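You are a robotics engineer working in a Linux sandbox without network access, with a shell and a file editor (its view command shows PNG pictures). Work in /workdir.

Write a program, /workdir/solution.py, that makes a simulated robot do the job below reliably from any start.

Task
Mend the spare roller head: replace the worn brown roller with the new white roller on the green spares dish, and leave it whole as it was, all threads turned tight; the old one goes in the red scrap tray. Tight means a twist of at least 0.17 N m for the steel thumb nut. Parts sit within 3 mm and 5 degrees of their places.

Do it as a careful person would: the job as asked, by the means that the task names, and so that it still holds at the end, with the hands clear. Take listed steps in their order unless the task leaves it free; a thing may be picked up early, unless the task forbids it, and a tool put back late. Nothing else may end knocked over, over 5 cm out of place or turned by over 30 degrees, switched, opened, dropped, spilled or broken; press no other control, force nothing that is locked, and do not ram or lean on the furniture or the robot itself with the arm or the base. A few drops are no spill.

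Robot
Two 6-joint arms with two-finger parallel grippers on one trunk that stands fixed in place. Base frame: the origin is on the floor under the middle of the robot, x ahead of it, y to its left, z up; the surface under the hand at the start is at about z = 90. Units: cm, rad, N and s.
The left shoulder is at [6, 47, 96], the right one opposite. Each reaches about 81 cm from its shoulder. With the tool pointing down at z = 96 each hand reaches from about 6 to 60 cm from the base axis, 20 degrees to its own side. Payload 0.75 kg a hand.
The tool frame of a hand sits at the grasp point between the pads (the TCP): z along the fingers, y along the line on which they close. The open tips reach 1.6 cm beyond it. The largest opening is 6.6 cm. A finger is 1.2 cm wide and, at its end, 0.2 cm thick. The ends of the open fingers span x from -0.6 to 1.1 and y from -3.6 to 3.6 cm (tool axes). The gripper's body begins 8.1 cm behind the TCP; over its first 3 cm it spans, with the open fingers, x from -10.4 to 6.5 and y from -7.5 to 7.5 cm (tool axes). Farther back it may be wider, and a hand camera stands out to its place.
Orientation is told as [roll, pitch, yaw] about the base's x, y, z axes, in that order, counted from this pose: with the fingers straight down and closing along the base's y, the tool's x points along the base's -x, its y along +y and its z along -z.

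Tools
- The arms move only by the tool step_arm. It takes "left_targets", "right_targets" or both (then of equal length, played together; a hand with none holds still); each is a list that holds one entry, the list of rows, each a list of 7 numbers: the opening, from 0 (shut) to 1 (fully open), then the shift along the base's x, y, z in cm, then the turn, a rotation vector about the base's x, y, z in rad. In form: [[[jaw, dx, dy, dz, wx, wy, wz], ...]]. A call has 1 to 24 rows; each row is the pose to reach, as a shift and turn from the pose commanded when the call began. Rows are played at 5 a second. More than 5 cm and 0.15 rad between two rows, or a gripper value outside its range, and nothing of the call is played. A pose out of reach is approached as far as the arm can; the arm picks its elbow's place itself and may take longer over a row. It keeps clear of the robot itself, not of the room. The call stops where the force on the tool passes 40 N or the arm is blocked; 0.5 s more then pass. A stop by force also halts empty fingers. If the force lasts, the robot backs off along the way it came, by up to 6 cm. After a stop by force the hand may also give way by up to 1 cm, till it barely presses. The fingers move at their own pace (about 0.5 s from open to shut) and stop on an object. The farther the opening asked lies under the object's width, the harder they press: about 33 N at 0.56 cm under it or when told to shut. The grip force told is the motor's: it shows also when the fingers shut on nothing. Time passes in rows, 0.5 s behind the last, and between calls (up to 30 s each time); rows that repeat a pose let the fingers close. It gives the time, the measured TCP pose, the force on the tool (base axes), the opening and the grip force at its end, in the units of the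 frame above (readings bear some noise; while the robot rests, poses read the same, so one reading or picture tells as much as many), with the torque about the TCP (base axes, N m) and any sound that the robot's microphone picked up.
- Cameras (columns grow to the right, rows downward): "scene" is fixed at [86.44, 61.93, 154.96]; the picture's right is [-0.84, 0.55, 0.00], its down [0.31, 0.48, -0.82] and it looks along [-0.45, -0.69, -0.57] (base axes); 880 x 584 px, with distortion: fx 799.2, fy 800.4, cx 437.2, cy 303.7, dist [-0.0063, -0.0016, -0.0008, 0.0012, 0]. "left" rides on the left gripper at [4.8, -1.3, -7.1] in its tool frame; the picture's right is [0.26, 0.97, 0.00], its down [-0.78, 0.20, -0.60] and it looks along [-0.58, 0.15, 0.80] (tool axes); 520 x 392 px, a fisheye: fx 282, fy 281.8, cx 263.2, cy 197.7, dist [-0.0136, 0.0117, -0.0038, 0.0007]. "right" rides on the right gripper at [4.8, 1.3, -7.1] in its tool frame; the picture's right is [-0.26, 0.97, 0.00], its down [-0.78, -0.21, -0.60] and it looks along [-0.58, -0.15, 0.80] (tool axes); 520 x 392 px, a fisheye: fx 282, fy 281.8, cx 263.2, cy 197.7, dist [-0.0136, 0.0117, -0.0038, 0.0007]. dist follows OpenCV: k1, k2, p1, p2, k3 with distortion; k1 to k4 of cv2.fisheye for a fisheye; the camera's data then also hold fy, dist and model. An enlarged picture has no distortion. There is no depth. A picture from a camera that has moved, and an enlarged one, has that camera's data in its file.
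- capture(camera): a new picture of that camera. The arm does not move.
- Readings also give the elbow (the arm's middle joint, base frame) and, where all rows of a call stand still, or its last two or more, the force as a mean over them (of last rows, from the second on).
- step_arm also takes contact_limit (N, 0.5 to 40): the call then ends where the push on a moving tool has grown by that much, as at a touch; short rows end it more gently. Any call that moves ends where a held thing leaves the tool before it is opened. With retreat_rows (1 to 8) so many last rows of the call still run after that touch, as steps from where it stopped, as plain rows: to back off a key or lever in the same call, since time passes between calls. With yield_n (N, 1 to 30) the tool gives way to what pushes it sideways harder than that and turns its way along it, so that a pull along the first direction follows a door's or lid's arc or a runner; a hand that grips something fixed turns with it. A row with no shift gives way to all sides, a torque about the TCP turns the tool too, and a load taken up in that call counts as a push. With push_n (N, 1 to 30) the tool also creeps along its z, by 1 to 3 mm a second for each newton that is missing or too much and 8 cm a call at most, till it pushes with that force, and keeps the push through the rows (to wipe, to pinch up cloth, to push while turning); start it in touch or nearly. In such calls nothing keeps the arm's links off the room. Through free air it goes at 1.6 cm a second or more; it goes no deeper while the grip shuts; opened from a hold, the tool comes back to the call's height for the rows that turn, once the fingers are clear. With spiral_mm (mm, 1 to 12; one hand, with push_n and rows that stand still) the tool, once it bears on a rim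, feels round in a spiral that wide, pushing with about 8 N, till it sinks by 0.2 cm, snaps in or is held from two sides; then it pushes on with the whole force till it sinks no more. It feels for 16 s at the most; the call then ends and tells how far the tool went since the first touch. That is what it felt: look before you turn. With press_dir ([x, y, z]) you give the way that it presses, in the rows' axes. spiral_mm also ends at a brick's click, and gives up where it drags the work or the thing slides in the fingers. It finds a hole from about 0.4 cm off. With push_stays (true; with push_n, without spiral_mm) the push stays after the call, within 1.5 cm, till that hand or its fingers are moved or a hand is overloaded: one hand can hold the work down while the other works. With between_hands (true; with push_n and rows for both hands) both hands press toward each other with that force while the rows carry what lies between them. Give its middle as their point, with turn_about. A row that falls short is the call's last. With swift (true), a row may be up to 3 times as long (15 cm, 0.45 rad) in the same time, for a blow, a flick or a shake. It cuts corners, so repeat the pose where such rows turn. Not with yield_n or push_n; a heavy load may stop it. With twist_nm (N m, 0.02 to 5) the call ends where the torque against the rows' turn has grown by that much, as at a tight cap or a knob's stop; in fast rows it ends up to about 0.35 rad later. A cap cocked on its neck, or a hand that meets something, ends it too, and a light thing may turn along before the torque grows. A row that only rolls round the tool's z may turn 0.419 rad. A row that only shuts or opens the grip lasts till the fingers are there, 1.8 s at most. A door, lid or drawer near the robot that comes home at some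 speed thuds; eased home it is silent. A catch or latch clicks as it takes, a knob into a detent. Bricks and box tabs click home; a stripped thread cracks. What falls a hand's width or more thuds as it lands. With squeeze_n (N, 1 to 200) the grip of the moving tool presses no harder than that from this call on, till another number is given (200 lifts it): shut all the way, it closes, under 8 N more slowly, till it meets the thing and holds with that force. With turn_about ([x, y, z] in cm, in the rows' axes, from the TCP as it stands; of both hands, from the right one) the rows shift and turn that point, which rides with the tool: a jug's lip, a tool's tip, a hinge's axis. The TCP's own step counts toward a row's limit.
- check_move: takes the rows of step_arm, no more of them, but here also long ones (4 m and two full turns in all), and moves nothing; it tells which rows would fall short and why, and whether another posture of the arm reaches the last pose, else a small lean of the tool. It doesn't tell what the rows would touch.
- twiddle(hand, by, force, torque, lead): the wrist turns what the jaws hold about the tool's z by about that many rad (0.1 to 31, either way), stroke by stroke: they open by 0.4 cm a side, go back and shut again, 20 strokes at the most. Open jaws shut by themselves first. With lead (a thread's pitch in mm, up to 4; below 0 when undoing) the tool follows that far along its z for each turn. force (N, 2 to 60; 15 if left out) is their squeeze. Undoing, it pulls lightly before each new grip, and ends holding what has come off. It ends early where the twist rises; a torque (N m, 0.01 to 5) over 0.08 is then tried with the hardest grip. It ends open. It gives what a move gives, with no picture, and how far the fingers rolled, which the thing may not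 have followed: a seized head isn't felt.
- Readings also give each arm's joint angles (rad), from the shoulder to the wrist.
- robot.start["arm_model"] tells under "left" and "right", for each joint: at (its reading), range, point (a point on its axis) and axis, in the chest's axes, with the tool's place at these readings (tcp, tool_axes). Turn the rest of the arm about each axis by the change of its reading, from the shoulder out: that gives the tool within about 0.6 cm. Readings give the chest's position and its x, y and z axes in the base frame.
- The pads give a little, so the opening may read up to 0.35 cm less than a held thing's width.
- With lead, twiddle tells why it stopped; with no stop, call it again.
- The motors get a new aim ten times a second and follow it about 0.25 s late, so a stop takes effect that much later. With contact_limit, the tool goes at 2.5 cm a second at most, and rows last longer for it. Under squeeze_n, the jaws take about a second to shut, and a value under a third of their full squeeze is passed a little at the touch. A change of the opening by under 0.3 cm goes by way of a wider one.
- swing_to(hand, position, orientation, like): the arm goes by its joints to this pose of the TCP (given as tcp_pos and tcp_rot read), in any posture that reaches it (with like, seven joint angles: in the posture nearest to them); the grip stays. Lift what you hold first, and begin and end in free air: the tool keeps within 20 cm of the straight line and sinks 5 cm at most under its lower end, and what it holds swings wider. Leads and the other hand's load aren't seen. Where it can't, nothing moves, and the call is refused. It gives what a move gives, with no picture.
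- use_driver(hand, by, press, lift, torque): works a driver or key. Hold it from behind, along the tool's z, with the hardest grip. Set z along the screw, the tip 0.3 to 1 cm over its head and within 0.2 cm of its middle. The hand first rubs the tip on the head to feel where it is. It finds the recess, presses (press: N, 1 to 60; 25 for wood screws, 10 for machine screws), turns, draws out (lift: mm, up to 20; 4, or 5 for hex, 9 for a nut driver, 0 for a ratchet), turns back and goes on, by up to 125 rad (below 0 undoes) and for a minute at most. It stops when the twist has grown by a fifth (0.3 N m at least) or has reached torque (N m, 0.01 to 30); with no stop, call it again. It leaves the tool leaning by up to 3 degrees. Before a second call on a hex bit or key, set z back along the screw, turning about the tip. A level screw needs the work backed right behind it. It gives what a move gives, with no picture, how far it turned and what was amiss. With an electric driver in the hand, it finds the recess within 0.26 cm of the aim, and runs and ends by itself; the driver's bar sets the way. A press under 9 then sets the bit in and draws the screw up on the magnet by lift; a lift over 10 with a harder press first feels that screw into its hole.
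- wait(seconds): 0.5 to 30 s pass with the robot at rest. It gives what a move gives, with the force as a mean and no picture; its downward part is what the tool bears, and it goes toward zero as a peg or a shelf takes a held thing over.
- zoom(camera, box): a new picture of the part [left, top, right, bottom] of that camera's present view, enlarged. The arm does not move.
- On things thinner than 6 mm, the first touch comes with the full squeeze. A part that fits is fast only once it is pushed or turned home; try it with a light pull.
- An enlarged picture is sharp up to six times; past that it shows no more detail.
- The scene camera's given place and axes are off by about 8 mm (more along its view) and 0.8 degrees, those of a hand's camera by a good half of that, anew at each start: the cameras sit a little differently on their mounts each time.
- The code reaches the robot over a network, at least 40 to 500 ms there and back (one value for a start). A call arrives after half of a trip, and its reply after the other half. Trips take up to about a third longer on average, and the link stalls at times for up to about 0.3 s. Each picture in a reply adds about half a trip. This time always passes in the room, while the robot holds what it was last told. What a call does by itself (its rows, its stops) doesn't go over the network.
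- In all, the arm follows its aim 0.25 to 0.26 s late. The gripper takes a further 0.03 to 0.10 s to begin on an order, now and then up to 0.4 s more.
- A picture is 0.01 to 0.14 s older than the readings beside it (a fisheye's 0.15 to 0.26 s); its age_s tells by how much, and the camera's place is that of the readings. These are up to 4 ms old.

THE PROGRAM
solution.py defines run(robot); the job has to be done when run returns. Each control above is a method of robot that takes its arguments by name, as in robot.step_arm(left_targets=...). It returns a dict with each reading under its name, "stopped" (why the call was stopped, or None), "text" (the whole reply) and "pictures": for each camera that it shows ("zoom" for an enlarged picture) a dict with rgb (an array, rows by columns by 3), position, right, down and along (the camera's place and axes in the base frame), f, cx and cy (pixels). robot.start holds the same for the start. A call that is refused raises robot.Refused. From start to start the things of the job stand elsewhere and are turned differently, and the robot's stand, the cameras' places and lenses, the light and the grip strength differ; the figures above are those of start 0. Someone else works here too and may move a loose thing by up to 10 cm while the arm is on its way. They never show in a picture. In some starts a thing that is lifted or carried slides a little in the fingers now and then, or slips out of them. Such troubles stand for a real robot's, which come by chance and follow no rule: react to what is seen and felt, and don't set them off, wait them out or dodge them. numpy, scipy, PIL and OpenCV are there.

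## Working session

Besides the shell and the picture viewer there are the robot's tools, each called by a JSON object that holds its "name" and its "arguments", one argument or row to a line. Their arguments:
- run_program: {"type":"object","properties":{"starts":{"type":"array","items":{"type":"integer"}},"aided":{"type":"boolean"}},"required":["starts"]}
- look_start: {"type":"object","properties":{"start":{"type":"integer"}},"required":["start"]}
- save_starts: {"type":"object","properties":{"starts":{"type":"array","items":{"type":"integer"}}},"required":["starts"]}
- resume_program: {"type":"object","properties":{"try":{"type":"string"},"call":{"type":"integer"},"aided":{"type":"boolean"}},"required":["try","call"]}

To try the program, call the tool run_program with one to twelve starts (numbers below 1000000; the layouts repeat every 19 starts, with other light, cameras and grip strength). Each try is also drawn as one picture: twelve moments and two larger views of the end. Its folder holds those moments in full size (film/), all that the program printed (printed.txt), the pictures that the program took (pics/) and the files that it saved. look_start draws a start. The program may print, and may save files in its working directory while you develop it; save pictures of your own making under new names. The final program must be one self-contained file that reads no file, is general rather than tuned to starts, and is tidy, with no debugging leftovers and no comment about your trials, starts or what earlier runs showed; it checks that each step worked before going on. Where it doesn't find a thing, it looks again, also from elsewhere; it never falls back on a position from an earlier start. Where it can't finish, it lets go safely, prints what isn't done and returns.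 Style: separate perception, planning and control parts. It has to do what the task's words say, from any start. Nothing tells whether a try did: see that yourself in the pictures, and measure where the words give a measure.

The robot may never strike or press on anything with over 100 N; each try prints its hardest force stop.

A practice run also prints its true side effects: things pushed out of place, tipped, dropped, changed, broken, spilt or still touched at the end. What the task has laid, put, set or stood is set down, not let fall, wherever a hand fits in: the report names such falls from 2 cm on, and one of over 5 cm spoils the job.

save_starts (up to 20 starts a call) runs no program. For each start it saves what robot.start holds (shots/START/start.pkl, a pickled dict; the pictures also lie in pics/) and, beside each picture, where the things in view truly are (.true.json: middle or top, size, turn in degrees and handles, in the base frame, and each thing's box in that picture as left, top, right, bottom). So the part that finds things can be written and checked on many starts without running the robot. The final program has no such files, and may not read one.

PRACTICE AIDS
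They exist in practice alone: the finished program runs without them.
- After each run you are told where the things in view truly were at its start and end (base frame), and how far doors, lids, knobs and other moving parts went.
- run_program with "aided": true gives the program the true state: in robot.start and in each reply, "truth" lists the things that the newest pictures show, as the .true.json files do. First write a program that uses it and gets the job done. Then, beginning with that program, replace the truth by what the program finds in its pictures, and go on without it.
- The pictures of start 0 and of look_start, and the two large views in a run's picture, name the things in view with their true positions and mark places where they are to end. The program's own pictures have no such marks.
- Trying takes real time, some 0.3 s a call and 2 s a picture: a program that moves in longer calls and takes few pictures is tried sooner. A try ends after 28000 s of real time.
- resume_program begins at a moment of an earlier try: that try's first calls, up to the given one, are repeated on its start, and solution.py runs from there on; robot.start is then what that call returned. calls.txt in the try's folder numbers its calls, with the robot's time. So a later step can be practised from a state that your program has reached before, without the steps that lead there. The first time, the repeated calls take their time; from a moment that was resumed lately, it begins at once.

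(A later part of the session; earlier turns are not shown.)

```bash
cd /workdir; cat dev/m60_hand.py
```

```text
# ======================================================================================
# Control: one hand's work with the parts
# ======================================================================================

NUT_PITCH, THREAD_LENGTH, NUT_LOOSE = 0.1, 0.6, 0.45
WRIST_RANGE = 2.8
STROKE_RISE = NUT_PITCH * WRIST_RANGE / np.pi
LIGHT_SQUEEZE = 14
SEATING_TWIST = 0.12
TIGHT_READING = 0.25  # the 0.17 N m asked for, and the wrist's friction


class Hand:
    def __init__(self, link, side, scene):
        self.arm, self.scene = Arm(link, side), scene
        self.eye = Eye(self.arm, scene)
        self.resting = False

    # ---- moving and looking ----

    def go(self, target):
        """Go to a pose without touching anything; a load is carried low."""
        arm, scene, self.resting = self.arm, self.scene, False
        if not arm.aim_known:
            if arm.tool[2, 3] < SAFE_Z:
                arm.travel(overhead(arm, arm.tool), pace=1.5, free=False)
            arm.swing(arm.aim)
        error = pose_error(target, arm.tool)
        if np.linalg.norm(error[:2]) < 1.5 and np.linalg.norm(error[3:]) < 0.5:
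            arm.travel(target)
        elif arm.load and not scene.head_lost and abs(twist_to(arm, target)) < MOST_TWIST:
            arm.travel(*low_route(arm, scene, target), pace=2.5)
        else:
            arm.travel(*high_route(arm, target))
        self.check_load()

    def check_load(self):
        if self.arm.has_lost_load():
            raise Setback(f"the {self.arm.load.name} slipped out of the fingers")

    def check_hold(self):
        if not self.eye.sight_load():
            raise Setback(f"the {self.arm.load.name} does not sit well in the fingers")

    def open_if_empty(self):
        arm = self.arm
        if arm.has_lost_load():
            arm.load.lost, arm.load.place, arm.load = True, self.load_place(), None
        if not arm.load and arm.jaw == 0:
            arm.release(opening_for(arm.opening))

    def rest(self):
        arm = self.arm
        if not self.resting:
            if arm.tool[2, 3] < SAFE_Z + 5:
                self.go(within_reach(arm, raised(arm.tool, SAFE_Z + 6 - arm.tool[2, 3])))
            arm.swing(rest_pose(arm))
            self.resting = True

    def look_from(self, target):
        if not self.arm.load:
            self.arm.jaw = FULL_OPENING
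        self.go(off_wall(target, self.scene.site()))

    def look_at_head(self, yaw=0.0):
        """Go where the camera sees the whole head."""
        middle = apply(self.scene.head, UP * BLOCK_TOP)
        self.look_from(viewpoint(self.arm, middle, 13, 3.5, 0.6 * bearing(self.arm, middle) + yaw))

    def calibrate(self):
        """Find out how the camera sits on the hand, and then how the arm's readings err."""
        arm, fits = self.arm, []
        side = self.scene.head[:3, 3] * (1, 0, 1) + (2, 0.55 * arm.shoulder[1], 0)
        self.look_from(viewpoint(arm, side, 22, yaw=0.0))
        for target in backdrops(arm, self.eye.view()):
            self.look_from(target)
            fits.append(self.eye.sight_fingers())
            say('mount', arm.side, fits[-1].support, as_vector(inverse(arm.mount) @ fits[-1].place))
            if fits[-1].support > 0.92:
                break
        if not fits or best_fit(fits).support < 0.75:
            raise Setback(f"the {arm.side} camera does not make out the fingers")
        arm.mount = best_fit(fits).place
        for yaw in (0.4, 0.0):
            self.look_at_head(yaw)
            self.eye.sight_head()

    # ---- taking and putting ----

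    def hover_over(self, part, goals, above):
        """Go above a part and take a close look at it; return the tool's pose to grip it in."""
        arm, scene = self.arm, self.scene
        for _ in range(4):
            expected, hold = scene.place_of(part), plan_grasp(arm, scene, part, goals)
            arm.jaw = opening_for(grip_of(part, expected)[1])
            self.go(within_reach(arm, drawn_back(expected @ inverse(hold), above)))
            if part.seated:
                self.eye.sight_head()
            elif not self.eye.sight_part(part):
                raise Setback(f"the {part.name} is not where it was")
            change = pose_error(scene.place_of(part), expected)
            if goals and abs(tilt_of(scene.place_of(part)) - tilt_of(expected)) > 0.4:
                raise Setback(f"the {part.name} has toppled")
            if np.linalg.norm(change[:3]) < 0.7 and np.linalg.norm(change[3:]) < 0.2:
                return scene.place_of(part) @ inverse(hold)
        raise Setback(f"the {part.name} does not lie still")

    def take(self, part, goals=()):
        """Pick a part up, in a way that suits one of some goals."""
        arm, scene = self.arm, self.scene
        above = part.height + 0.8 + part.radius / 3 * (not scene.stands(part))
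        target = self.hover_over(part, goals, above)
        width = grip_of(part, scene.place_of(part))[1]
        part.failed_grips.append(target)
        arm.settle(within_reach(arm, drawn_back(target, above - 0.4), LEAST_ELBOW), across=0.3, height=0.8, tries=2)
        scene.head_touched |= part.seated
        arm.travel(target, pace=1.0)
        arm.settle(target, across=0.15)
        arm.shut()
        say('   gripped', part.name, arm.opening, arm.value('grasp_force'))
        if abs(arm.opening - width + 0.1) > 0.3:
            part.lost = True
            raise Setback(f"the fingers missed the {part.name}")
        if not self.lift(part):
            raise Setback(f"the {part.name} does not lift")
        part.failed_grips.clear()

    def lift(self, part):
        """Raise the gripped part clear of its pins or stud; if it is held back, let go and tell so."""
        arm, start, place = self.arm, self.arm.tool, self.scene.place_of(part)
        rise, was_seated = BENCH_Z + part.entry_z + 0.8 - place[2, 3] if part.seated else 1.0, part.seated
        arm.load, arm.hold, arm.held_width = part, inverse(start) @ place, arm.opening
        part.seated, part.place, part.misses = False, None, []
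        if isinstance(part, Cover):
            arm.hold[1, 3] = 0
        asked = risen = 0.0
        while risen < rise - 0.4:
            asked = min(asked + 1.4, max(rise + 0.3, asked + 0.5))
            arm.travel(within_reach(arm, raised(start, asked), LEAST_ELBOW), pace=0.5, free=False)
            say('   lifted', (arm.tool - start)[:3, 3], 'of %.2f' % rise, arm.value('contact_force'), arm.opening)
            self.check_load()
            risen = arm.tool[2, 3] - start[2, 3]
            if asked - risen > (0.7 if arm.value("contact_force")[2] < -12 else 1.8):
                arm.travel(start, pace=0.5, free=False)
                arm.load, part.seated, part.place = None, was_seated, place
                arm.release(opening_for(arm.opening))
                return False
        part.rise = 0.0
        self.check_hold()
        return True

    def load_place(self):
        return self.arm.tool @ self.arm.hold

    def choose(self, goals):
        """The place, of some goals, that suits the way the load is held."""
        arm = self.arm
        cost, place = plan_release(arm, self.scene.obstacles(arm.load), arm.load, arm.hold, opening_for(arm.opening), goals)
        say('   release cost %.2f roll %.2f tilt %.2f' % (cost, roll_of(arm, place @ inverse(arm.hold)), tilt_of(place)))
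        return place

    def tool_for(self, place, height=0.0):
        """The tool's pose that holds the load at some height above a place."""
        return within_reach(self.arm, raised(place, height) @ inverse(self.arm.hold), LEAST_ELBOW)

    def bear_down(self):
        """Lower the load until it stands on something."""
        for _ in range(7):
            went = self.arm.press(self.arm.hold[:3, 3], 0.6)
            say('   went %.2f' % went)
            self.check_load()
            if went < 0.2:
                return
        raise Setback(f"nothing bears the {self.arm.load.name}")

    def let_go(self):
        arm, part, seen = self.arm, self.arm.load, self.load_place()
        arm.load, part.place = None, levelled(seen) if tilt_of(seen) < 0.3 else seen
        arm.release(min(arm.opening + 1.3, FULL_OPENING))
        arm.travel(within_reach(arm, raised(arm.tool, part.height + 1.0)), pace=1.0)

    def bring_over(self, point, height):
        """Carry the load to some height above a point; return the pose that it is to have on that point."""
        place = self.choose(rest_goals(self.arm, self.arm.load, point, self.arm.load.tilts))
        self.go(self.tool_for(place, height))
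        return place

    def set_down(self, place):
        arm, part = self.arm, self.arm.load
        self.eye.sight_load()
        arm.travel(self.tool_for(place, 0.3), pace=0.8)
        self.bear_down()
        say('   down', pose_error(self.load_place(), place))
        if self.load_place()[2, 3] > place[2, 3] + 0.7:
            self.scene.bare &= distance_to(place[:3, 3]) > 2
            raise Setback(f"something is under the {part.name}")
        self.let_go()
        if not self.eye.sight_part(part):
            raise Setback(f"the {part.name} did not stay where it was put")

    def park(self, spot=None):
        """Put the load down on a free place of the bench: the one given, or one nearby."""
        arm, part = self.arm, self.arm.load
        spot = parking_spot(arm, self.scene, part, arm.tool[:3, 3]) if spot is None else spot
        place = self.bring_over(spot, CARRY_HEIGHT)
        if self.eye.vivid_share(spot, part.radius + 1.0) > 0.2:
            raise Setback(f"the place for the {part.name} is taken")
        self.set_down(place)

    def put_in_tray(self):
        floor = apply(self.scene.tray, UP * TRAY_FLOOR)
        place = self.bring_over(floor, 3.6)
        if self.eye.vivid_share(floor, 3.0) < 0.75:
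            raise Setback("the scrap tray is not where it was")
        self.set_down(place)

    def slip_on(self):
        """Find the pins or studs with the load's holes."""
        arm, scene, part = self.arm, self.scene, self.arm.load
        on_head = inverse(scene.head) @ raised(self.choose(seat_goals(scene, part)), part.entry_z - part.seat_z)
        for attempt in range(6):
            if attempt % 2 == 0:
                self.go(self.tool_for(scene.head @ on_head, 1.2))
                self.eye.sight_head()
                self.check_hold()
            entry, point = scene.head @ on_head, arm.hold[:3, 3]
            scene.head_touched = True
            arm.settle(self.tool_for(entry, 0.3), point, across=0.08, height=0.15, yaw=0.008)
            say('   hover', as_vector(inverse(entry) @ self.load_place()))
            arm.feel_around(point, entry[:3, 3] - UP * 0.4, 0.3 + 0.04 * attempt)
            say('   felt ', as_vector(inverse(entry) @ self.load_place()))
            self.check_load()
            if self.load_place()[2, 3] < entry[2, 3] - 0.2:
                return
            arm.steer(arm.fine_change(UP * 0.4, point), free=False)
        raise Setback(f"the {part.name} does not go on")

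    def gap(self):
        return self.load_place()[2, 3] - BENCH_Z - self.arm.load.seat_z

    def fit_on(self):
        """Put the load on its pins or studs, and all the way down."""
        arm, part = self.arm, self.arm.load
        self.slip_on()
        for _ in range(5):
            point, gap = arm.hold[:3, 3], self.gap()
            say('   gap %.2f' % gap, arm.value('contact_force'))
            if gap < 0.15:
                break
            arm.travel(raised(arm.tool, -min(gap, 1.0)), pace=0.4, free=False)
            if self.gap() > max(gap - 0.4, 0.15):
                arm.feel_around(point, apply(arm.tool, point) - UP * 0.5, 0.35)
        self.bear_down()
        self.eye.sight_load()
        say('   gap %.2f' % self.gap())
        if self.gap() > 0.3:
            raise Setback(f"the {part.name} does not go all the way down")
        self.let_go()
        part.seated = True

    # ---- thumb nuts ----

    def nut_pose(self, nut, higher=0.0):
        """The tool on a nut's axis, leaning no more than the arm needs."""
        seat = (self.scene.head @ nut.seat)[:3, 3]
        lean = lean_for(self.arm, seat + UP * (nut.entry_z - nut.seat_z + nut.top_grip[0] + PAD[2]), NUT_ELBOW)
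        return hand_pose(self.arm, seat + UP * (nut.rise + nut.top_grip[0] + 0.5 * lean + higher), lean, PAD)

    def look_at_nut(self, nut):
        self.arm.jaw = opening_for(nut.top_grip[1])
        self.go(within_reach(self.arm, self.nut_pose(nut, 2.3)))
        if not self.eye.sight_seat(nut):
            nut.seated, nut.lost, nut.place = False, True, self.scene.head @ nut.seat
            raise Setback("a thumb nut is not on its stud")

    def reach_for_nut(self, nut):
        self.arm.settle(within_reach(self.arm, self.nut_pose(nut, 1.9), LEAST_ELBOW), across=0.3, height=0.8, tries=2)
        self.scene.head_touched = True
        self.arm.travel(self.nut_pose(nut), pace=1.0)
        self.arm.settle(self.nut_pose(nut), across=0.15)

    def as_rolled(self, target):
        """A pose turned about the pads' middle to where the wrist is rolled now."""
        return target @ pose(PAD) @ upright(0, 0, 0, yaw_of(inverse(target) @ self.arm.tool)) @ pose(-PAD)

    def wind_back(self, nut, wrist):
        """Open, and roll the wrist to an angle while the tool comes back onto the nut's axis."""
        arm, target = self.arm, self.nut_pose(nut)
        rest, command = arm.aim_for(np.zeros(6)), arm.command_for(arm.correction(self.as_rolled(target), PAD))
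        aims = [rest] * 3 + course(rest, arm.reading_at(command), 2.0) + arm.rolled(command, wrist - arm.joints[5])
        arm.move(aims, [arm.jaw] + [4.4] * (len(aims) - 1))
        arm.settle(self.as_rolled(target), across=0.2, height=0.22, yaw=1.0, tries=3)

    def stroke(self, nut, angle, bias, squeeze, twist=None, step=ROLL_STEP):
        """Grip a nut and roll the wrist, pulling up by `bias`; tell whether the twist rose to the one given."""
        arm = self.arm
        command = arm.command_for(np.zeros(6)) + arm.fine_change(UP * bias)
        aims = arm.rolled(command, angle, step)
        arm.move([arm.aim, arm.reading_at(command)], [0.0, 0.0], squeeze_n=squeeze)
        if abs(arm.opening - nut.top_grip[1]) > 0.4:
            raise Setback("the fingers missed a thumb nut")
        before, limit = arm.joints[5], {"twist_nm": twist} if twist else {}
        say('   grip', pose_error(arm.tool @ pose(PAD), self.nut_pose(nut) @ pose(PAD))[:3], arm.opening, arm.value('torque'))
        stopped = arm.send(aims, **limit)
        say('   stroke %.2f' % (arm.joints[5] - before), pose_error(arm.tool @ pose(PAD), self.nut_pose(nut) @ pose(PAD))[:3], arm.opening, arm.value('contact_force'), arm.value('torque'), stopped and stopped[:100])
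        travel = NUT_PITCH * (arm.joints[5] - before) / (2 * np.pi)
        nut.rise, nut.undone = np.clip(np.array([nut.rise, nut.undone]) + travel, 0, THREAD_LENGTH)
        if stopped and not (twist and "torque" in stopped):
            raise Setback(f"the {arm.side} arm was {stopped}")
        return bool(stopped)

    def lift_nut(self, nut):
        self.wind_back(nut, 0.0)
        self.arm.shut()
        return self.lift(nut)

    def unscrew(self, nut):
        """Undo a nut until it lifts off its stud: with the hardest grip while it resists, else fast and lightly."""
        self.look_at_nut(nut)
        self.reach_for_nut(nut)
        if nut.rise > NUT_LOOSE and self.lift_nut(nut):
            return
        strokes, resists = (THREAD_LENGTH - max(nut.rise - 0.2, 0)) / STROKE_RISE + 0.5, True
        for _ in range(15):
            self.wind_back(nut, -WRIST_RANGE)
            if resists:
                self.stroke(nut, 0.6, 0.0, FULL_SQUEEZE)
            bias = 0.1 if nut.rise < 0.35 else -0.2
            resists = self.stroke(nut, WRIST_RANGE - self.arm.joints[5], bias, LIGHT_SQUEEZE, SEATING_TWIST)
            strokes -= not resists
            if (strokes <= 0 or (resists and nut.rise > NUT_LOOSE)) and self.lift_nut(nut):
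                return
        raise Setback("a thumb nut does not come off")

    def start_thread(self):
        """Put the nut in the fingers on its stud and give it its first turn."""
        arm, nut = self.arm, self.arm.load
        self.slip_on()
        arm.press(arm.hold[:3, 3], 0.4)
        say('   on stud %.2f' % self.gap())
        arm.load, nut.seated, nut.rise, nut.undone = None, True, THREAD_LENGTH, THREAD_LENGTH
        self.stroke(nut, -WRIST_RANGE - arm.joints[5], -0.6, LIGHT_SQUEEZE)
        self.wind_back(nut, 0.0)

    def run_down(self, nut):
        """Turn a nut until it resists, at first fast and lightly, then slowly and firmly; tell whether it does."""
        self.look_at_nut(nut)
        self.reach_for_nut(nut)
        while min(nut.undone, nut.rise + 0.15) > 2 * STROKE_RISE:
            self.wind_back(nut, WRIST_RANGE)
            if self.stroke(nut, -2 * WRIST_RANGE, -0.2, LIGHT_SQUEEZE, SEATING_TWIST):
                break
        for _ in range(6):
            self.wind_back(nut, 1.75)
            resists = self.stroke(nut, -3.5, -0.1, FULL_SQUEEZE, SEATING_TWIST, 0.148)
            if resists:
                break
        self.wind_back(nut, 0.0)
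        return resists

    def tighten(self, nut):
        """Give a seated nut short turns with the hardest grip; tell whether the twist rose far enough."""
        arm, nut.rise = self.arm, 0.0
        self.reach_for_nut(nut)
        for _ in range(4):
            self.stroke(nut, -0.39, 0.0, FULL_SQUEEZE, step=0.1)
            twist = -arm.value("torque") @ arm.tool[:3, 2]
            say('   twist %.3f' % twist)
            self.wind_back(nut, 0.0)
            if twist > TIGHT_READING:
                return True
        return False
```

```bash
cd /workdir; cat dev/m70_job.py; cat dev/t16.py
```

```text
# ======================================================================================
# Control: the job. Each step goes on from what is known, so it can be repeated after a setback.
# ======================================================================================

TRIES = 8
LIKELY = 0.66
SEAT_TOLERANCE, NUT_TOLERANCE = 0.2, 0.36


class Job:
    def __init__(self, robot):
        link, self.scene = Link(robot), Scene()
        self.hands = [Hand(link, side, self.scene) for side in ("left", "right")]
        self.arms = [hand.arm for hand in self.hands]

    def steps(self):
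        scene = self.scene
        yield "find the head, the new roller and the scrap tray", self.survey
        for part in (*scene.nuts, scene.cover, scene.plate):
            yield f"take the {part.name} off", partial(self.take_off, part)
        yield "put the worn roller in the scrap tray", self.scrap
        for part in (scene.new, scene.plate, scene.cover):
            yield f"put the {part.name} on", partial(self.put_on, part)
        for nut in reversed(scene.nuts):
            yield "screw the thumb nut on tight", partial(self.fasten, nut)
        yield "check that the worn roller is in the scrap tray", self.scrap

    def work(self):
        """Do the steps in turn; return what is left undone."""
        steps = list(self.steps())
        for index, (task, step) in enumerate(steps):
            say('STEP', index, task)
            trouble = self.persist(step)
            if trouble:
                return [f"{task} ({trouble})"] + [task for task, _ in steps[index + 1:]]
        return []

    def persist(self, step):
        """Try a step several times; return the last setback if it never works."""
        for attempt in range(TRIES):
            try:
                self.recover()
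                if attempt and attempt % 2 == 0:
                    self.clear_way_for(None)
                return step()
            except Setback as setback:
                say('SETBACK', setback)
                trouble = setback
        return trouble

    def recover(self):
        """Get both hands empty and open, and find the head again if it has gone."""
        for hand in self.hands:
            hand.open_if_empty()
        if self.scene.head_lost and self.scene.head is not None:
            self.find_head()
        for hand in self.hands:
            if hand.arm.load:
                hand.park()

    def finish(self):
        """Put down what is still held, and take the hands away."""
        for hand in sorted(self.hands, key=lambda hand: hand.resting):
            for _ in range(TRIES):
                try:
                    hand.open_if_empty()
                    if hand.arm.load:
                        hand.park()
                    hand.rest()
                    break
                except Setback as setback:
                    print(f"Taking the {hand.arm.side} hand away: {setback}")

    # ---- choosing a hand ----

    def clear_way_for(self, arm):
        for hand in self.hands:
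            if hand.arm is not arm:
                hand.rest()

    def hand_of(self, arm, calibrated=True):
        """An arm's hand, ready to work, with the other one out of its way."""
        self.clear_way_for(arm)
        hand = self.hands[self.arms.index(arm)]
        if calibrated and not arm.calibration.lessons:
            hand.calibrate()
        return hand

    def hand_for(self, point):
        """The hand that works best at a point; the one at work is preferred."""
        return self.hand_of(min(self.hands, key=lambda hand: effort(hand.arm, point) + 0.15 * hand.resting).arm)

    # ---- finding things ----

    def sweep(self, middle, calibrated=True):
        """Bring the hands to look at the bench, first around a point and then all along; yield each when it is there."""
        points = lookout_points(self.scene.site(), middle)
        for hand in sorted(self.hands, key=lambda hand: (not can_look_at(hand.arm, points[0]), hand.resting)):
            for point in [point for point in points if can_look_at(hand.arm, point)]:
                self.hand_of(hand.arm, calibrated).look_from(lookout(hand.arm, point))
                yield hand
            points = [point for point in points if not can_look_at(hand.arm, point)]

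    def find_head(self):
        scene = self.scene
        for hand in self.sweep(scene.site(), calibrated=False):
            if hand.eye.spot_head():
                scene.head_lost = False
                if hand.arm.calibration.lessons and not hand.arm.load:
                    hand.look_at_head()
                    hand.eye.sight_head()
                return
        raise Setback("the roller head is nowhere to be seen")

    def survey(self):
        scene, finds = self.scene, []
        if scene.head is None:
            self.find_head()
        for count, hand in enumerate(self.sweep(scene.site())):
            view = hand.eye.view(scene.new.contrast)
            if scene.tray is None:
                scene.tray = find_tray(view)
            if scene.new.lost and not any(score > LIKELY for score, _ in finds):
                finds += hand.eye.spot_part(scene.new, view)
            if count >= 5 and scene.tray is not None and self.confirm(scene.new, finds, LIKELY):
                return
        if scene.tray is None or not self.confirm(scene.new, finds, 0.4):
            raise Setback("the new roller or the scrap tray is nowhere to be seen")

    def find_tray(self):
        """Look at the tray anew; return the hand that sees it."""
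        for hand in self.sweep(self.scene.tray[:3, 3]):
            if hand.eye.sight_tray():
                return hand
        raise Setback("the scrap tray is nowhere to be seen")

    def confirm(self, part, finds, least):
        """Take a closer look at the best of some finds, while they score enough; tell whether the part is found."""
        def worth(find):
            return find[0] - 0.15 * sum(np.linalg.norm(part.middle(find[1]) - miss) < 1.5 for miss in part.misses)

        while part.lost:
            finds.sort(key=worth)
            if not finds or worth(finds[-1]) < least:
                return False
            part.place = finds.pop()[1]
            hand = self.hand_for(part.place[:3, 3])
            hand.look_from(viewpoint(hand.arm, part.middle(part.place), 7, 2.0))
            hand.eye.sight_part(part, 0.5)
        return True

    def locate(self, part):
        """Look for a part that has been moved or has fallen: on the head, then on the bench around."""
        scene, finds = self.scene, []
        if not part.lost:
            return
        last, part.seated = scene.place_of(part)[:3, 3], False
        part.place = pose(last)
        if np.linalg.norm((last - scene.site())[:2]) < 10:
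            for yaw in (0.0, 1.0):
                hand = self.hand_for(scene.site())
                hand.look_at_head(yaw)
                if hand.eye.sight_seat(part):
                    return
                finds += hand.eye.spot_part(part, hand.eye.view(part.contrast), on_head=True)
                if self.confirm(part, finds, LIKELY):
                    return
        for hand in self.sweep(last):
            finds += hand.eye.spot_part(part, hand.eye.view(part.contrast))
            if self.confirm(part, finds, LIKELY):
                return
        if not self.confirm(part, finds, 0.4):
            part.place = pose(last)
            raise Setback(f"the {part.name} is nowhere to be seen")

    # ---- moving parts ----

    def stand_up(self, part):
        """Make sure that a part is seated or stands on the bench; if it has toppled, turn it up bit by bit."""
        for _ in range(6):
            self.locate(part)
            if self.scene.stands(part):
                return
            hand = self.hand_for(part.place[:3, 3])
            hand.take(part)
            hand.park()
        raise Setback(f"the {part.name} does not stand up")

    def fetch(self, part, point, goals_for):
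        """Get a part into the hand that can best bring it to a point; return that hand."""
        arm, spot = plan_carry(self.arms, self.scene, part, point)
        if spot is not None:
            helper = self.hand_of(next(other for other in self.arms if other is not arm))
            helper.take(part, rest_goals(helper.arm, part, spot))
            helper.park(spot)
        hand = self.hand_of(arm)
        hand.take(part, goals_for(arm))
        return hand

    def take_off(self, part):
        self.stand_up(part)
        if part.seated:
            hand = self.hand_for(self.scene.place_of(part)[:3, 3])
            if isinstance(part, Nut):
                hand.unscrew(part)
            else:
                hand.take(part)
            hand.park()

    def pick_out_worn_roller(self):
        hand = self.hand_for(self.scene.site())
        for yaw in (0.0, 0.7, -0.7):
            hand.look_at_head(yaw)
            if hand.eye.sight_worn_roller():
                return
        raise Setback("no brown roller is to be seen in the head")

    def scrap(self):
        scene = self.scene
        if scene.worn is None:
            self.pick_out_worn_roller()
        worn, hand = scene.worn, self.find_tray()
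        if scene.in_tray(worn):
            hand.eye.sight_part(worn)
        self.locate(worn)
        if not scene.in_tray(worn):
            floor = apply(scene.tray, UP * TRAY_FLOOR)
            self.fetch(worn, floor, lambda arm: rest_goals(arm, worn, floor, worn.tilts)).put_in_tray()

    def put_on(self, part):
        scene = self.scene
        self.stand_up(part)
        if not part.seated or part.rise > SEAT_TOLERANCE:
            hand = self.fetch(part, (scene.head @ part.seat)[:3, 3] + UP * 2, lambda _: seat_goals(scene, part))
            hand.fit_on()
            if not hand.eye.sight_seat(part) or part.rise > SEAT_TOLERANCE:
                part.lost = True
                raise Setback(f"the {part.name} does not sit in its place")

    def fasten(self, nut):
        scene = self.scene
        seat = (scene.head @ nut.seat)[:3, 3]
        self.stand_up(nut)
        if not nut.seated:
            self.fetch(nut, seat, lambda _: seat_goals(scene, nut)).start_thread()
        hand = self.hand_for(seat)
        resists = hand.run_down(nut)
        hand.look_at_nut(nut)
        if nut.rise > NUT_TOLERANCE:
            self.take_off(nut)
            raise Setback("a thumb nut has stuck on its stud" if resists else "a thumb nut has not caught its thread")
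        if not hand.tighten(nut):
            raise Setback("a thumb nut does not get tight")


def run(robot):
    job = Job(robot)
    undone = job.work()
    job.finish()
    print("Not done: " + "; ".join(undone) if undone else "The roller head is mended.")
exec(open('dbg.py').read())
import time,collections,copy
rng=np.random.default_rng(int(sys.argv[1]))
def setj(arm,j):
    rd=arm.reading_at(j); L=arm.link.readings; s=arm.side; full=np.array(L[s+'_joint angles']); full[arm.kinematics.moving]=j
    L[s+'_joint angles']=full; L[s+'_tcp_pos']=rd[:3,3]; L[s+'_tcp_rot']=Rotation.from_matrix(rd[:3,:3]@TOOL_DOWN).as_euler('xyz'); arm.aim=rd
ST=collections.Counter(); BAD=[]
def travel(self,*targets,pace=3.5,free=True):
    j=self.joints; worst=0; ST['travel']+=1
    for start,t in zip((self.tool,*targets),targets):
        k=j
        try: j=self.follow(start,t,j)
        except Setback:
            ST['guard']+=1; BAD.append((self.side,start[:3,3].round(),start[:3,2].round(2),round(roll_of(self,start),2),t[:3,3].round(),t[:3,2].round(2),round(roll_of(self,t),2),k.round(2))); raise
        for st in course(start,t,5,0.3):
            k=self.joints_for(st,k)
            if k[2]<0.3: worst=max(worst,1)
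            if k[4]>2.19 or abs(k[5])>3.1: worst=max(worst,2)
    ST['limit%d'%worst]+=1
    if worst==2: BAD.append(('limit',self.side,self.tool[:3,3].round(),t[:3,3].round(),t[:3,2].round(2),j.round(2)))
    setj(self,j)
Arm.travel=travel
def swing(self,t):
    j=self.joints.copy(); j[:]=(bearing(self,t[:3,3]),0.3,1.2,0,1.6,roll_of(self,t)); setj(self,self.joints_at(t,j)); self.aim_known=True
Arm.swing=swing
runs=['031_start%d'%s for s in range(19,31) if s!=27]
res=collections.defaultdict(list); t0=time.time()
while time.time()-t0<float(sys.argv[2]):
    run=rng.choice(runs); job=ck(run,6); scene=job.scene
    for a in job.arms: a.calibration.lessons=max(a.calibration.lessons,1); a.link.readings[a.side+'_gripper_width']=2.4
    part=[scene.nuts[0],scene.plate,scene.new,scene.cover][rng.choice(4,p=[.45,.2,.25,.1])]
    for _ in range(100):
        p=scene.head[:3,3]+(rng.uniform(-8,17),rng.uniform(-22,22),0)
        tilt=rng.choice(part.tilts[1:] or (0,)); place=pose(p)@upright(0,0,0,rng.uniform(0,7))@part.stance(tilt)@upright(0,0,0,rng.uniform(0,7))
        if room(part.outline(place),scene.bodies(part)).min()>0.05 and scene.bench()[cell_of(p)]: break
    gap=room(part.outline(place),scene.bodies(part)).min()
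    part.place=place; n=0; tt=time.time(); out='ok'
    try:
        while n==0 or not scene.stands(part):
            n+=1
            if n>6: out='loop'; break
            hand=job.hand_for(part.place[:3,3]); arm=hand.arm
            hand.look_from(viewpoint(arm,part.middle(part.place),7,2.0))
            hold=plan_grasp(arm,scene,part,()); tool=part.place@inverse(hold)
            hand.go(within_reach(arm,drawn_back(tool,3))); arm.travel(tool)
            arm.link.readings[arm.side+'_gripper_width']=arm.held_width=grip_of(part,part.place)[1]
            arm.load,arm.hold,part.place=part,hold,None
            arm.travel(within_reach(arm,raised(tool,1.3),LEAST_ELBOW))
            pl=hand.bring_over(parking_spot(arm,scene,part,arm.tool[:3,3]),2.0); arm.travel(hand.tool_for(pl))
            arm.load,part.place=None,pl
            if rng.random()<0.3:
                for h,_ in zip(job.sweep(pl[:3,3]),range(int(rng.integers(1,14)))): pass
    except Setback as e: out=str(e)
    res[part.name,round(tilt,1)].append(n if out=='ok' else 'X')
    if out!='ok': print(run,part.name,round(tilt,2),(p-scene.head[:3,3]).round(1),'gap %.1f'%gap,n,out)
    ST['maxt']=max(ST['maxt'],time.time()-tt)
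for k in sorted(res): print(k,collections.Counter(res[k]))
print(ST)
for b in BAD[:14]: print(*b)
```

```bash
cd /workdir; cat dev/m20_parts.py; cat dev/dbg.py; cat dev/t17.py | tail -32
```

```text
# ======================================================================================
# The things of the job. Each has its origin in the middle of its underside, z up.
# The head's x points at its raceway, its y along the line of the two studs.
# ======================================================================================

BENCH_Z = 90.0
BENCH_MIDDLE = np.array([40.0, 8.0, BENCH_Z])
STUD_Y, STUD_TOP = 5.2, 8.4
PIN_CIRCLE, PIN_TOP = 2.1, 6.3
PINS = [PIN_CIRCLE * np.array([np.cos(a), np.sin(a)]) for a in np.radians([180, 60, -60])]
ROLLER_SEAT, PLATE_SEAT, COVER_SEAT, NUT_SEAT = 3.6, 5.8, 6.5, 7.4
TRAY_FLOOR, BLOCK_TOP = 0.4, 3.0
FULL_OPENING = 6.6
PAD = np.array([0.35, 0, 1.2])  # the middle of the finger pads, in the tool's frame


def head_shape():
    solids = [slab(4.444, 6.702, 0.39, 2.906), Cylinder(0, 0, 2.893, 3.1, 3.56)]
    for y in (-STUD_Y, STUD_Y):
        solids += [Cylinder(0, y, 0.695, 2.95, COVER_SEAT), Cylinder(0, y, 0.28, COVER_SEAT, STUD_TOP, "top sides")]
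    angles = np.linspace(-1.13, 1.13, 9)
    for a, b in zip(angles, angles[1:]):
        corners = ((3.318, a), (4.191, a), (4.191, b), (3.318, b))
        solids.append(prism([(r * np.cos(t), r * np.sin(t)) for r, t in corners], 2.95, 5.145, "top foot"))
    return solids + [Cylinder(x, y, 0.22, ROLLER_SEAT, PIN_TOP, "top sides") for x, y in PINS]


def roller_shape(x=0.0, y=0.0, z=0.0):
    return [Cylinder(x, y, 0.79, z, z + 2.2), ring(x, y, 0.33, z + 2.2), ring(x, y, 0.33, z)]


def plate_shape(x=0.0, y=0.0, z=0.0):
    holes = [ring(x + dx, y + dy, 0.352, z + dz) for dx, dy in PINS for dz in (0, 0.556)]
    return [Cylinder(x, y, 2.905, z, z + 0.556), Cylinder(x, y, 0.794, z + 0.556, z + 1.915), *holes]


def cover_shape(x=0.0, y=0.0, z=0.0):
    return [slab(2.7, 6.6, z, z + 0.9, opaque=False), ring(x, y, 0.92, z + 0.9)]


def nut_shape(x=0.0, y=0.0, z=0.0):
    return [Cylinder(x, y, 0.74, z, z + 0.52, "foot sides"), Cylinder(x, y, 1.227, z + 0.52, z + 1.6),
            ring(x, y, 0.32, z + 1.6), ring(x, y, 0.32, z)]


def tray_shape():
    return [slab(3.5, 4.5, 0, 2.5, edges="top foot"), slab(3.15, 4.15, 2.4, 2.5, edges="top", opaque=False)]


def tray_walls():
    corners = np.array([(3.5, 4.5), (-3.5, 4.5), (-3.5, -4.5), (3.5, -4.5), (3.5, 4.5)])
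    return [prism([a, b, 0.9 * b, 0.9 * a], 0, 2.5) for a, b in zip(corners, corners[1:])]


def side_wall(head):
    """The hood's side wall with its socket, beyond the right end of the head, as (solids, pose)."""
    return [slab(30, 20, 0, 80)], pose((head[0] + 39, head[1] - 64, BENCH_Z))


def finger_shape(opening):
    """Both fingers in the tool's frame, with the edges that stand out in the hand camera."""
    solids = []
    for side in (-1, 1):
        def at(x, y, z):
            return x, side * (opening / 2 + y), z
        far, near, outer = at(-0.104, -0.01, 1.6), at(0.884, -0.01, 1.6), at(0.884, 0.152, 1.6)
        far_end, outer_end = at(-1.897, 0.491, -3.4), at(1.464, 1.53, -1.4)
        corners = [far, near, outer, at(-0.104, 0.152, 1.6), at(-2.614, 0.691, -5.4), at(2.237, 0.691, -5.4),
                   at(2.237, 3.367, -5.4), at(-2.614, 3.367, -5.4)]
        solids.append(Hull(corners, [(far, far_end), (far, near), (near, outer), (outer, outer_end)]))
        profile = ((2.2, -3.0), (3.3, -4.3), (3.4, -5.2), (2.6, -6.3), (2.6, -8.0), (-2.6, -8.0), (-2.6, -5.4))
        solids.append(Hull([at(x, y, z) for x, z in profile for y in (0.7, 2.9)]))
    return solids


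def hand_outline(opening):
    """Points on the outside of a hand, in the tool's frame: fingers, rail and the two cameras."""
    tips, knuckles = np.array([(-0.1, 0.15, 1.6), (0.88, 0.15, 1.6)]), np.array([(-2.6, 3.4, -5.4), (3.4, 3.4, -5.0)])
    finger = np.concatenate([tips + share * (knuckles - tips) for share in (0, 0.1, 0.2, 0.35, 0.5, 0.65, 0.8, 1)])
    finger = np.concatenate([finger, [(x, 0.7, z) for x, z in ((-1.9, -3.4), (2.2, -3.0), (-2.6, -5.4), (3.4, -5.0))]])
    finger[:, 1] += opening / 2
    rail = [(x, y, z) for x, z in ((-3.4, -11), (-3.4, -8.1), (0, -8.1), (3.4, -8.1), (3.4, -11)) for y in np.linspace(-7.5, 7.5, 9)]
    cameras = [(x, y, z) for x, z in ((6.5, -7.6), (4.8, -6.6), (-5.5, -10), (-7.5, -9.8), (-10.4, -10.8), (-10.4, -13.5))
               for y in (-2.4, 0, 2.4)]
    return np.concatenate([finger, finger * (1, -1, 1), rail, cameras])


def is_brown(colour):
    return colour is not None and colour[2] < 0.7 * colour[0] and colour[1] > 0.45 * colour[0]


def is_white(colour):
    return colour is not None and colour.min() > max(0.7 * colour.max(), 80)


def is_grey(colour):
    return colour is not None and colour.min() + 10 > 0.6 * colour.max()


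class Part:
    """A loose part: where it belongs on the head, and where it is.

    It is either `seated`, `rise` above its seat, or at `place`; `lost` tells that it has to be sought near there,
    `misses` lists where it was sought in vain, and `failed_grips` the tool's poses that did not get it.
    A grip is the height of the pads' middle over the part's underside, and the width between them;
    `grip_offsets` are the places along its y at which it may be gripped.
    `tilts` are the angles from upright at which it can be laid down; past `most_tilt` it is not met or looks the same.
    `turn_period` is 0 if it is round; `may_be` tells whether it may have a colour; searches sample it by `grain`.
    """

    turn_period, contrast, grain, most_tilt, may_be = 0.0, 1.0, 0.1, np.pi, staticmethod(is_grey)
    grip_offsets = (0,)

    def __init__(self, x, y, seated=True):
        self.seat = pose((x, y, self.seat_z))
        self.rims = np.concatenate([points for solid in self.shape() for points, _ in solid.samples(UP, 0.1)])
        self.seated, self.rise, self.place, self.lost = seated, 0.0, None, False
        self.misses, self.failed_grips = [], []

    def middle(self, place):
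        return apply(place, UP * self.height / 2)

    def outline(self, place):
        return apply(place, self.rims)

    def lowest(self, place):
        return self.outline(place)[:, 2].min()

    def stance(self, tilt):
        """The part's pose on a level surface, tipped about its y, with its middle over the origin."""
        tipped = pose(rotation=turn((0, tilt, 0))) @ pose(-UP * self.height / 2)
        return raised(tipped, -self.lowest(tipped))

    def stances(self, tilt):
        """That pose, turned about the vertical in all ways that look different."""
        period = 2 * np.pi if np.sin(tilt) > 0.1 else self.turn_period
        return turned(self.stance(tilt), period, min(np.pi / 8, 1.0 / self.radius))

    def attitudes(self):
        """The part's poses with its middle at the origin, leaning in all ways."""
        step, centred = min(0.35, 0.42 / np.sqrt(self.radius) + 0.1), pose(-UP * self.height / 2)
        leans = [tilt * turn(UP * azimuth)[0] for tilt in np.arange(0, self.most_tilt + 0.1, step)
                 for azimuth in np.linspace(0, 2 * np.pi, int(2 * np.pi * abs(np.sin(tilt)) / step) + 1, False)]
        yaws = turned(centred, self.turn_period, 1.0 / self.radius) if self.most_tilt < 1 else [centred]
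        return [pose(rotation=turn(lean)) @ yawed for lean in leans for yawed in yaws]

    def perches(self):
        """Poses, in the head's frame, like those in which the part may have come to rest on the head."""
        return [pose(UP * height) @ attitude for height in np.arange(1.8, 9.5, 1.8) for attitude in self.attitudes()]

    def aligned(self, place, other):
        """A pose of the part that looks the same as `place` and is as near to `other` as can be."""
        if self.most_tilt < np.pi and place[:3, 2] @ (other[:3, 2] + 0.3 * UP) < 0:
            place = place @ pose(UP * self.height, TOOL_DOWN)
        angle = yaw_of(inverse(place) @ other)
        return place @ upright(0, 0, 0, angle - (wrap(angle, self.turn_period) if self.turn_period else 0))


class Nut(Part):
    name, shape = "thumb nut", staticmethod(nut_shape)
    radius, height, seat_z, entry_z = 1.25, 1.6, NUT_SEAT, STUD_TOP
    top_grip, side_grip, tilts = (0.9, 2.45), (1.06, 2.45), (0, np.pi / 2, np.pi)
    undone = 0.0  # how far it has been screwed up its stud, by the count of the wrist's turns


class Cover(Part):
    name, shape = "cover", staticmethod(cover_shape)
    radius, height, seat_z, entry_z = 7.1, 0.9, COVER_SEAT, STUD_TOP
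    top_grip, side_grip, tilts = (0.55, 5.4), (0.45, 5.4), (0,)
    turn_period, contrast, grain, most_tilt = np.pi, 2.5, 0.3, 0.9
    grip_offsets = (0, -2, 2, -3.5, 3.5, -5, 5)

    def perches(self):
        return [raised(yawed, height) @ pose(rotation=turn((dip, 0, 0))) for dip in (-0.2, 0, 0.2)
                for height in np.linspace(COVER_SEAT, STUD_TOP, 3) for yawed in turned(np.eye(4), np.pi, 0.07)]


class Plate(Part):
    name, shape = "rotor plate", staticmethod(plate_shape)
    radius, height, seat_z, entry_z = 2.9, 1.9, PLATE_SEAT, PIN_TOP
    top_grip, side_grip, tilts = (1.2, 1.6), (0.3, 5.8), (0, 1.0, 2.57, np.pi)
    turn_period, grain = 2 * np.pi / 3, 0.13


class Roller(Part):
    name, shape = "roller", staticmethod(roller_shape)
    radius, height, seat_z, entry_z = 0.8, 2.2, ROLLER_SEAT, PIN_TOP
    top_grip, side_grip, tilts = (1.2, 1.6), (1.1, 1.6), (0, np.pi / 2)
    contrast, most_tilt, may_be = 1.5, np.pi / 2, staticmethod(is_white)
import json,glob,pickle,sys,os
def say(*a): pass
for f in sorted(glob.glob('/workdir/dev/m[0-9]*.py')): exec(compile(open(f).read(),f,'exec'))
def loadpic(path):
    d=json.load(open(path[:-4]+'.json')); d['rgb']=cv2.imread(path)[:,:,::-1]; return Picture(d)
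def overlay(pic,items,scale=2,spacing=0.08):
    im=cv2.resize(pic.rgb[:,:,::-1],None,fx=scale,fy=scale,interpolation=cv2.INTER_CUBIC).copy()
    cols=[(0,0,255),(0,255,0),(255,0,255),(255,128,0),(0,255,255)]
    for k,(solids,place,others) in enumerate(items):
        p,t,g=visible_edges(solids,place,others,spacing)
        px=pic.project(apply(place,p)); px=px[pic.contains(px,0)]
        q=np.round((px+.5)*scale-.5).astype(int)
        q=q[(q[:,0]<im.shape[1])&(q[:,1]<im.shape[0])]
        im[q[:,1],q[:,0]]=cols[k%5]
        if scale>=2:
            q=q[(q[:,0]<im.shape[1]-1)&(q[:,1]<im.shape[0]-1)]
            im[q[:,1]+1,q[:,0]]=cols[k%5]; im[q[:,1],q[:,0]+1]=cols[k%5]; im[q[:,1]+1,q[:,0]+1]=cols[k%5]
    return im
def grid(ims,n,w=None):
    if w: ims=[cv2.resize(i,(w,int(i.shape[0]*w/i.shape[1])),interpolation=cv2.INTER_AREA) for i in ims]
    W=max(i.shape[1] for i in ims); ims=list(ims)
    while len(ims)%n: ims.append(ims[0]*0)
    rows=[]
    for i in range(0,len(ims),n):
        H=max(x.shape[0] for x in ims[i:i+n])
        rows.append(np.hstack([np.pad(x,((0,H-x.shape[0]),(0,W-x.shape[1]),(0,0))) for x in ims[i:i+n]]))
    return np.vstack(rows)
np.set_printoptions(precision=3,suppress=True,linewidth=160)
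def _ss(self,d):
    self.__dict__.update(d)
    if "tones" not in d: self.rgb=cv2.imdecode(d["rgb"],1); retone(self,self.contrast)
def retone(p,c): p.tones=c*cv2.GaussianBlur(np.sqrt(p.rgb.astype(np.float32)+8),(0,0),0.7); return p
Picture.__setstate__=_ss
def _vss(self,s):
    if isinstance(s,dict): self.__dict__.update(s)
    else: self.__init__(*s)
View.__setstate__=_vss
class _U(pickle.Unpickler):
    def persistent_load(self,p): return None if p=='R' else globals()[p[1:]]
def records(run,names=None,only=None):
    f=open('/workdir/runs/%s/fits.pkl'%run,'rb')
    while True:
        try: r=_U(f).load()
        except EOFError: return
        if (names is None or r['name'] in names) and (only is None or r['n'] in only): r['run']=run; yield r
def ck(run,i): return _U(open('/workdir/runs/%s/ck_%d.pkl'%(run,i),'rb')).load()
def show(r,scale=1):
    a=r['args']; pic=a[0] if isinstance(a[0],Picture) else a[0].picture
    res=r['res']; items=[]
    if r['name']=='tinted_places': items=[(cover_shape(),inverse(a[0].camera)@p,[]) for p in res]
    elif r['name'].startswith('likely'): items=[(a[1].shape(),inverse(a[0].camera)@p,[]) for p in res]
    elif r['name']=='fit_part' and not isinstance(a[0],Picture): items=[(a[1].shape(),res.place,a[0].others)]
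    elif r['name'] in('fit_part','fit_on_seat','fit_load'): items=[(a[1].shape(),res.place,a[-1])]
    elif r['name']=='fit_head': items=[(a[1],res.place if res else a[2],a[-1])]
    elif r['name']=='find_tray' and res is not None: items=[(tray_shape(),inverse(a[0].camera)@res,a[0].others)]
    elif r['name']=='find_head' and res is not None: items=[(a[1],inverse(a[0].camera)@res,a[0].others)]
    im=overlay(pic,items,2,0.1); im=cv2.resize(im,None,fx=scale/2,fy=scale/2,interpolation=cv2.INTER_AREA)
    cv2.putText(im,'%s #%d %s %s'%(r['run'][-7:],r['n'],r['name'],'%.2f'%res.support if hasattr(res,'support') else ''),(3,14),0,0.5,(0,255,255),1); return im
def showall(specs,out='/workdir/v/a.png',n=4,w=400):
    ims=[show(r) for run,ns in specs for r in records(run,only=ns)]
    cv2.imwrite(out,grid(ims,n,w))
Part.__setstate__=lambda s,d:(s.__dict__.update(failed_grips=[]),s.__dict__.update(d),s.__dict__.update(rims=np.concatenate([p for so in s.shape() for p,_ in so.samples(UP,0.1)])))[0]
    run=rng.choice(runs); job=ck(run,6); scene=job.scene
    for a in job.arms: a.calibration.lessons=max(a.calibration.lessons,1); a.link.readings[a.side+'_gripper_width']=2.4
    part=[scene.nuts[0],scene.plate,scene.new,scene.cover][rng.choice(4,p=[.45,.2,.25,.1])]
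    for _ in range(100):
        p=scene.head[:3,3]+(rng.uniform(-8,17),rng.uniform(-22,22),0)
        tilt=rng.choice(part.tilts[1:] or (0,)); place=pose(p)@upright(0,0,0,rng.uniform(0,7))@part.stance(tilt)@upright(0,0,0,rng.uniform(0,7))
        if room(part.outline(place),scene.bodies(part)).min()>0.05 and scene.bench()[cell_of(p)]: break
    gap=room(part.outline(place),scene.bodies(part)).min()
    LOGS.clear(); part.place=place; n=0; tt=time.time(); out='ok'
    try:
        while n==0 or not scene.stands(part):
            n+=1
            if n>6: out='loop'; break
            hand=job.hand_for(part.place[:3,3]); arm=hand.arm
            hand.look_from(viewpoint(arm,part.middle(part.place),7,2.0))
            hold=plan_grasp(arm,scene,part,()); tool=part.place@inverse(hold)
            hand.go(within_reach(arm,drawn_back(tool,3))); arm.travel(tool)
            arm.link.readings[arm.side+'_gripper_width']=arm.held_width=grip_of(part,part.place)[1]
            arm.load,arm.hold,part.place=part,hold,None
            arm.travel(within_reach(arm,raised(tool,1.3),LEAST_ELBOW))
            pl=hand.bring_over(parking_spot(arm,scene,part,arm.tool[:3,3]),2.0); arm.travel(hand.tool_for(pl))
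            arm.load,part.place=None,pl
            if rng.random()<0.3:
                for h,_ in zip(job.sweep(pl[:3,3]),range(int(rng.integers(1,14)))): pass
    except Setback as e: out=str(e)
    res[part.name,round(tilt,1)].append(n if out=='ok' else 'X')
    if out!='ok': print(run,part.name,round(tilt,2),(p-scene.head[:3,3]).round(1),'gap %.1f'%gap,n,out)
    if out=='loop': [print('    ',*l) for l in [l for l in LOGS if 'route' not in l[0]][:9]]
    ST['maxt']=max(ST['maxt'],time.time()-tt)
for k in sorted(res): print(k,collections.Counter(res[k]))
print(ST)
for b in BAD[:14]: print(*b)
```

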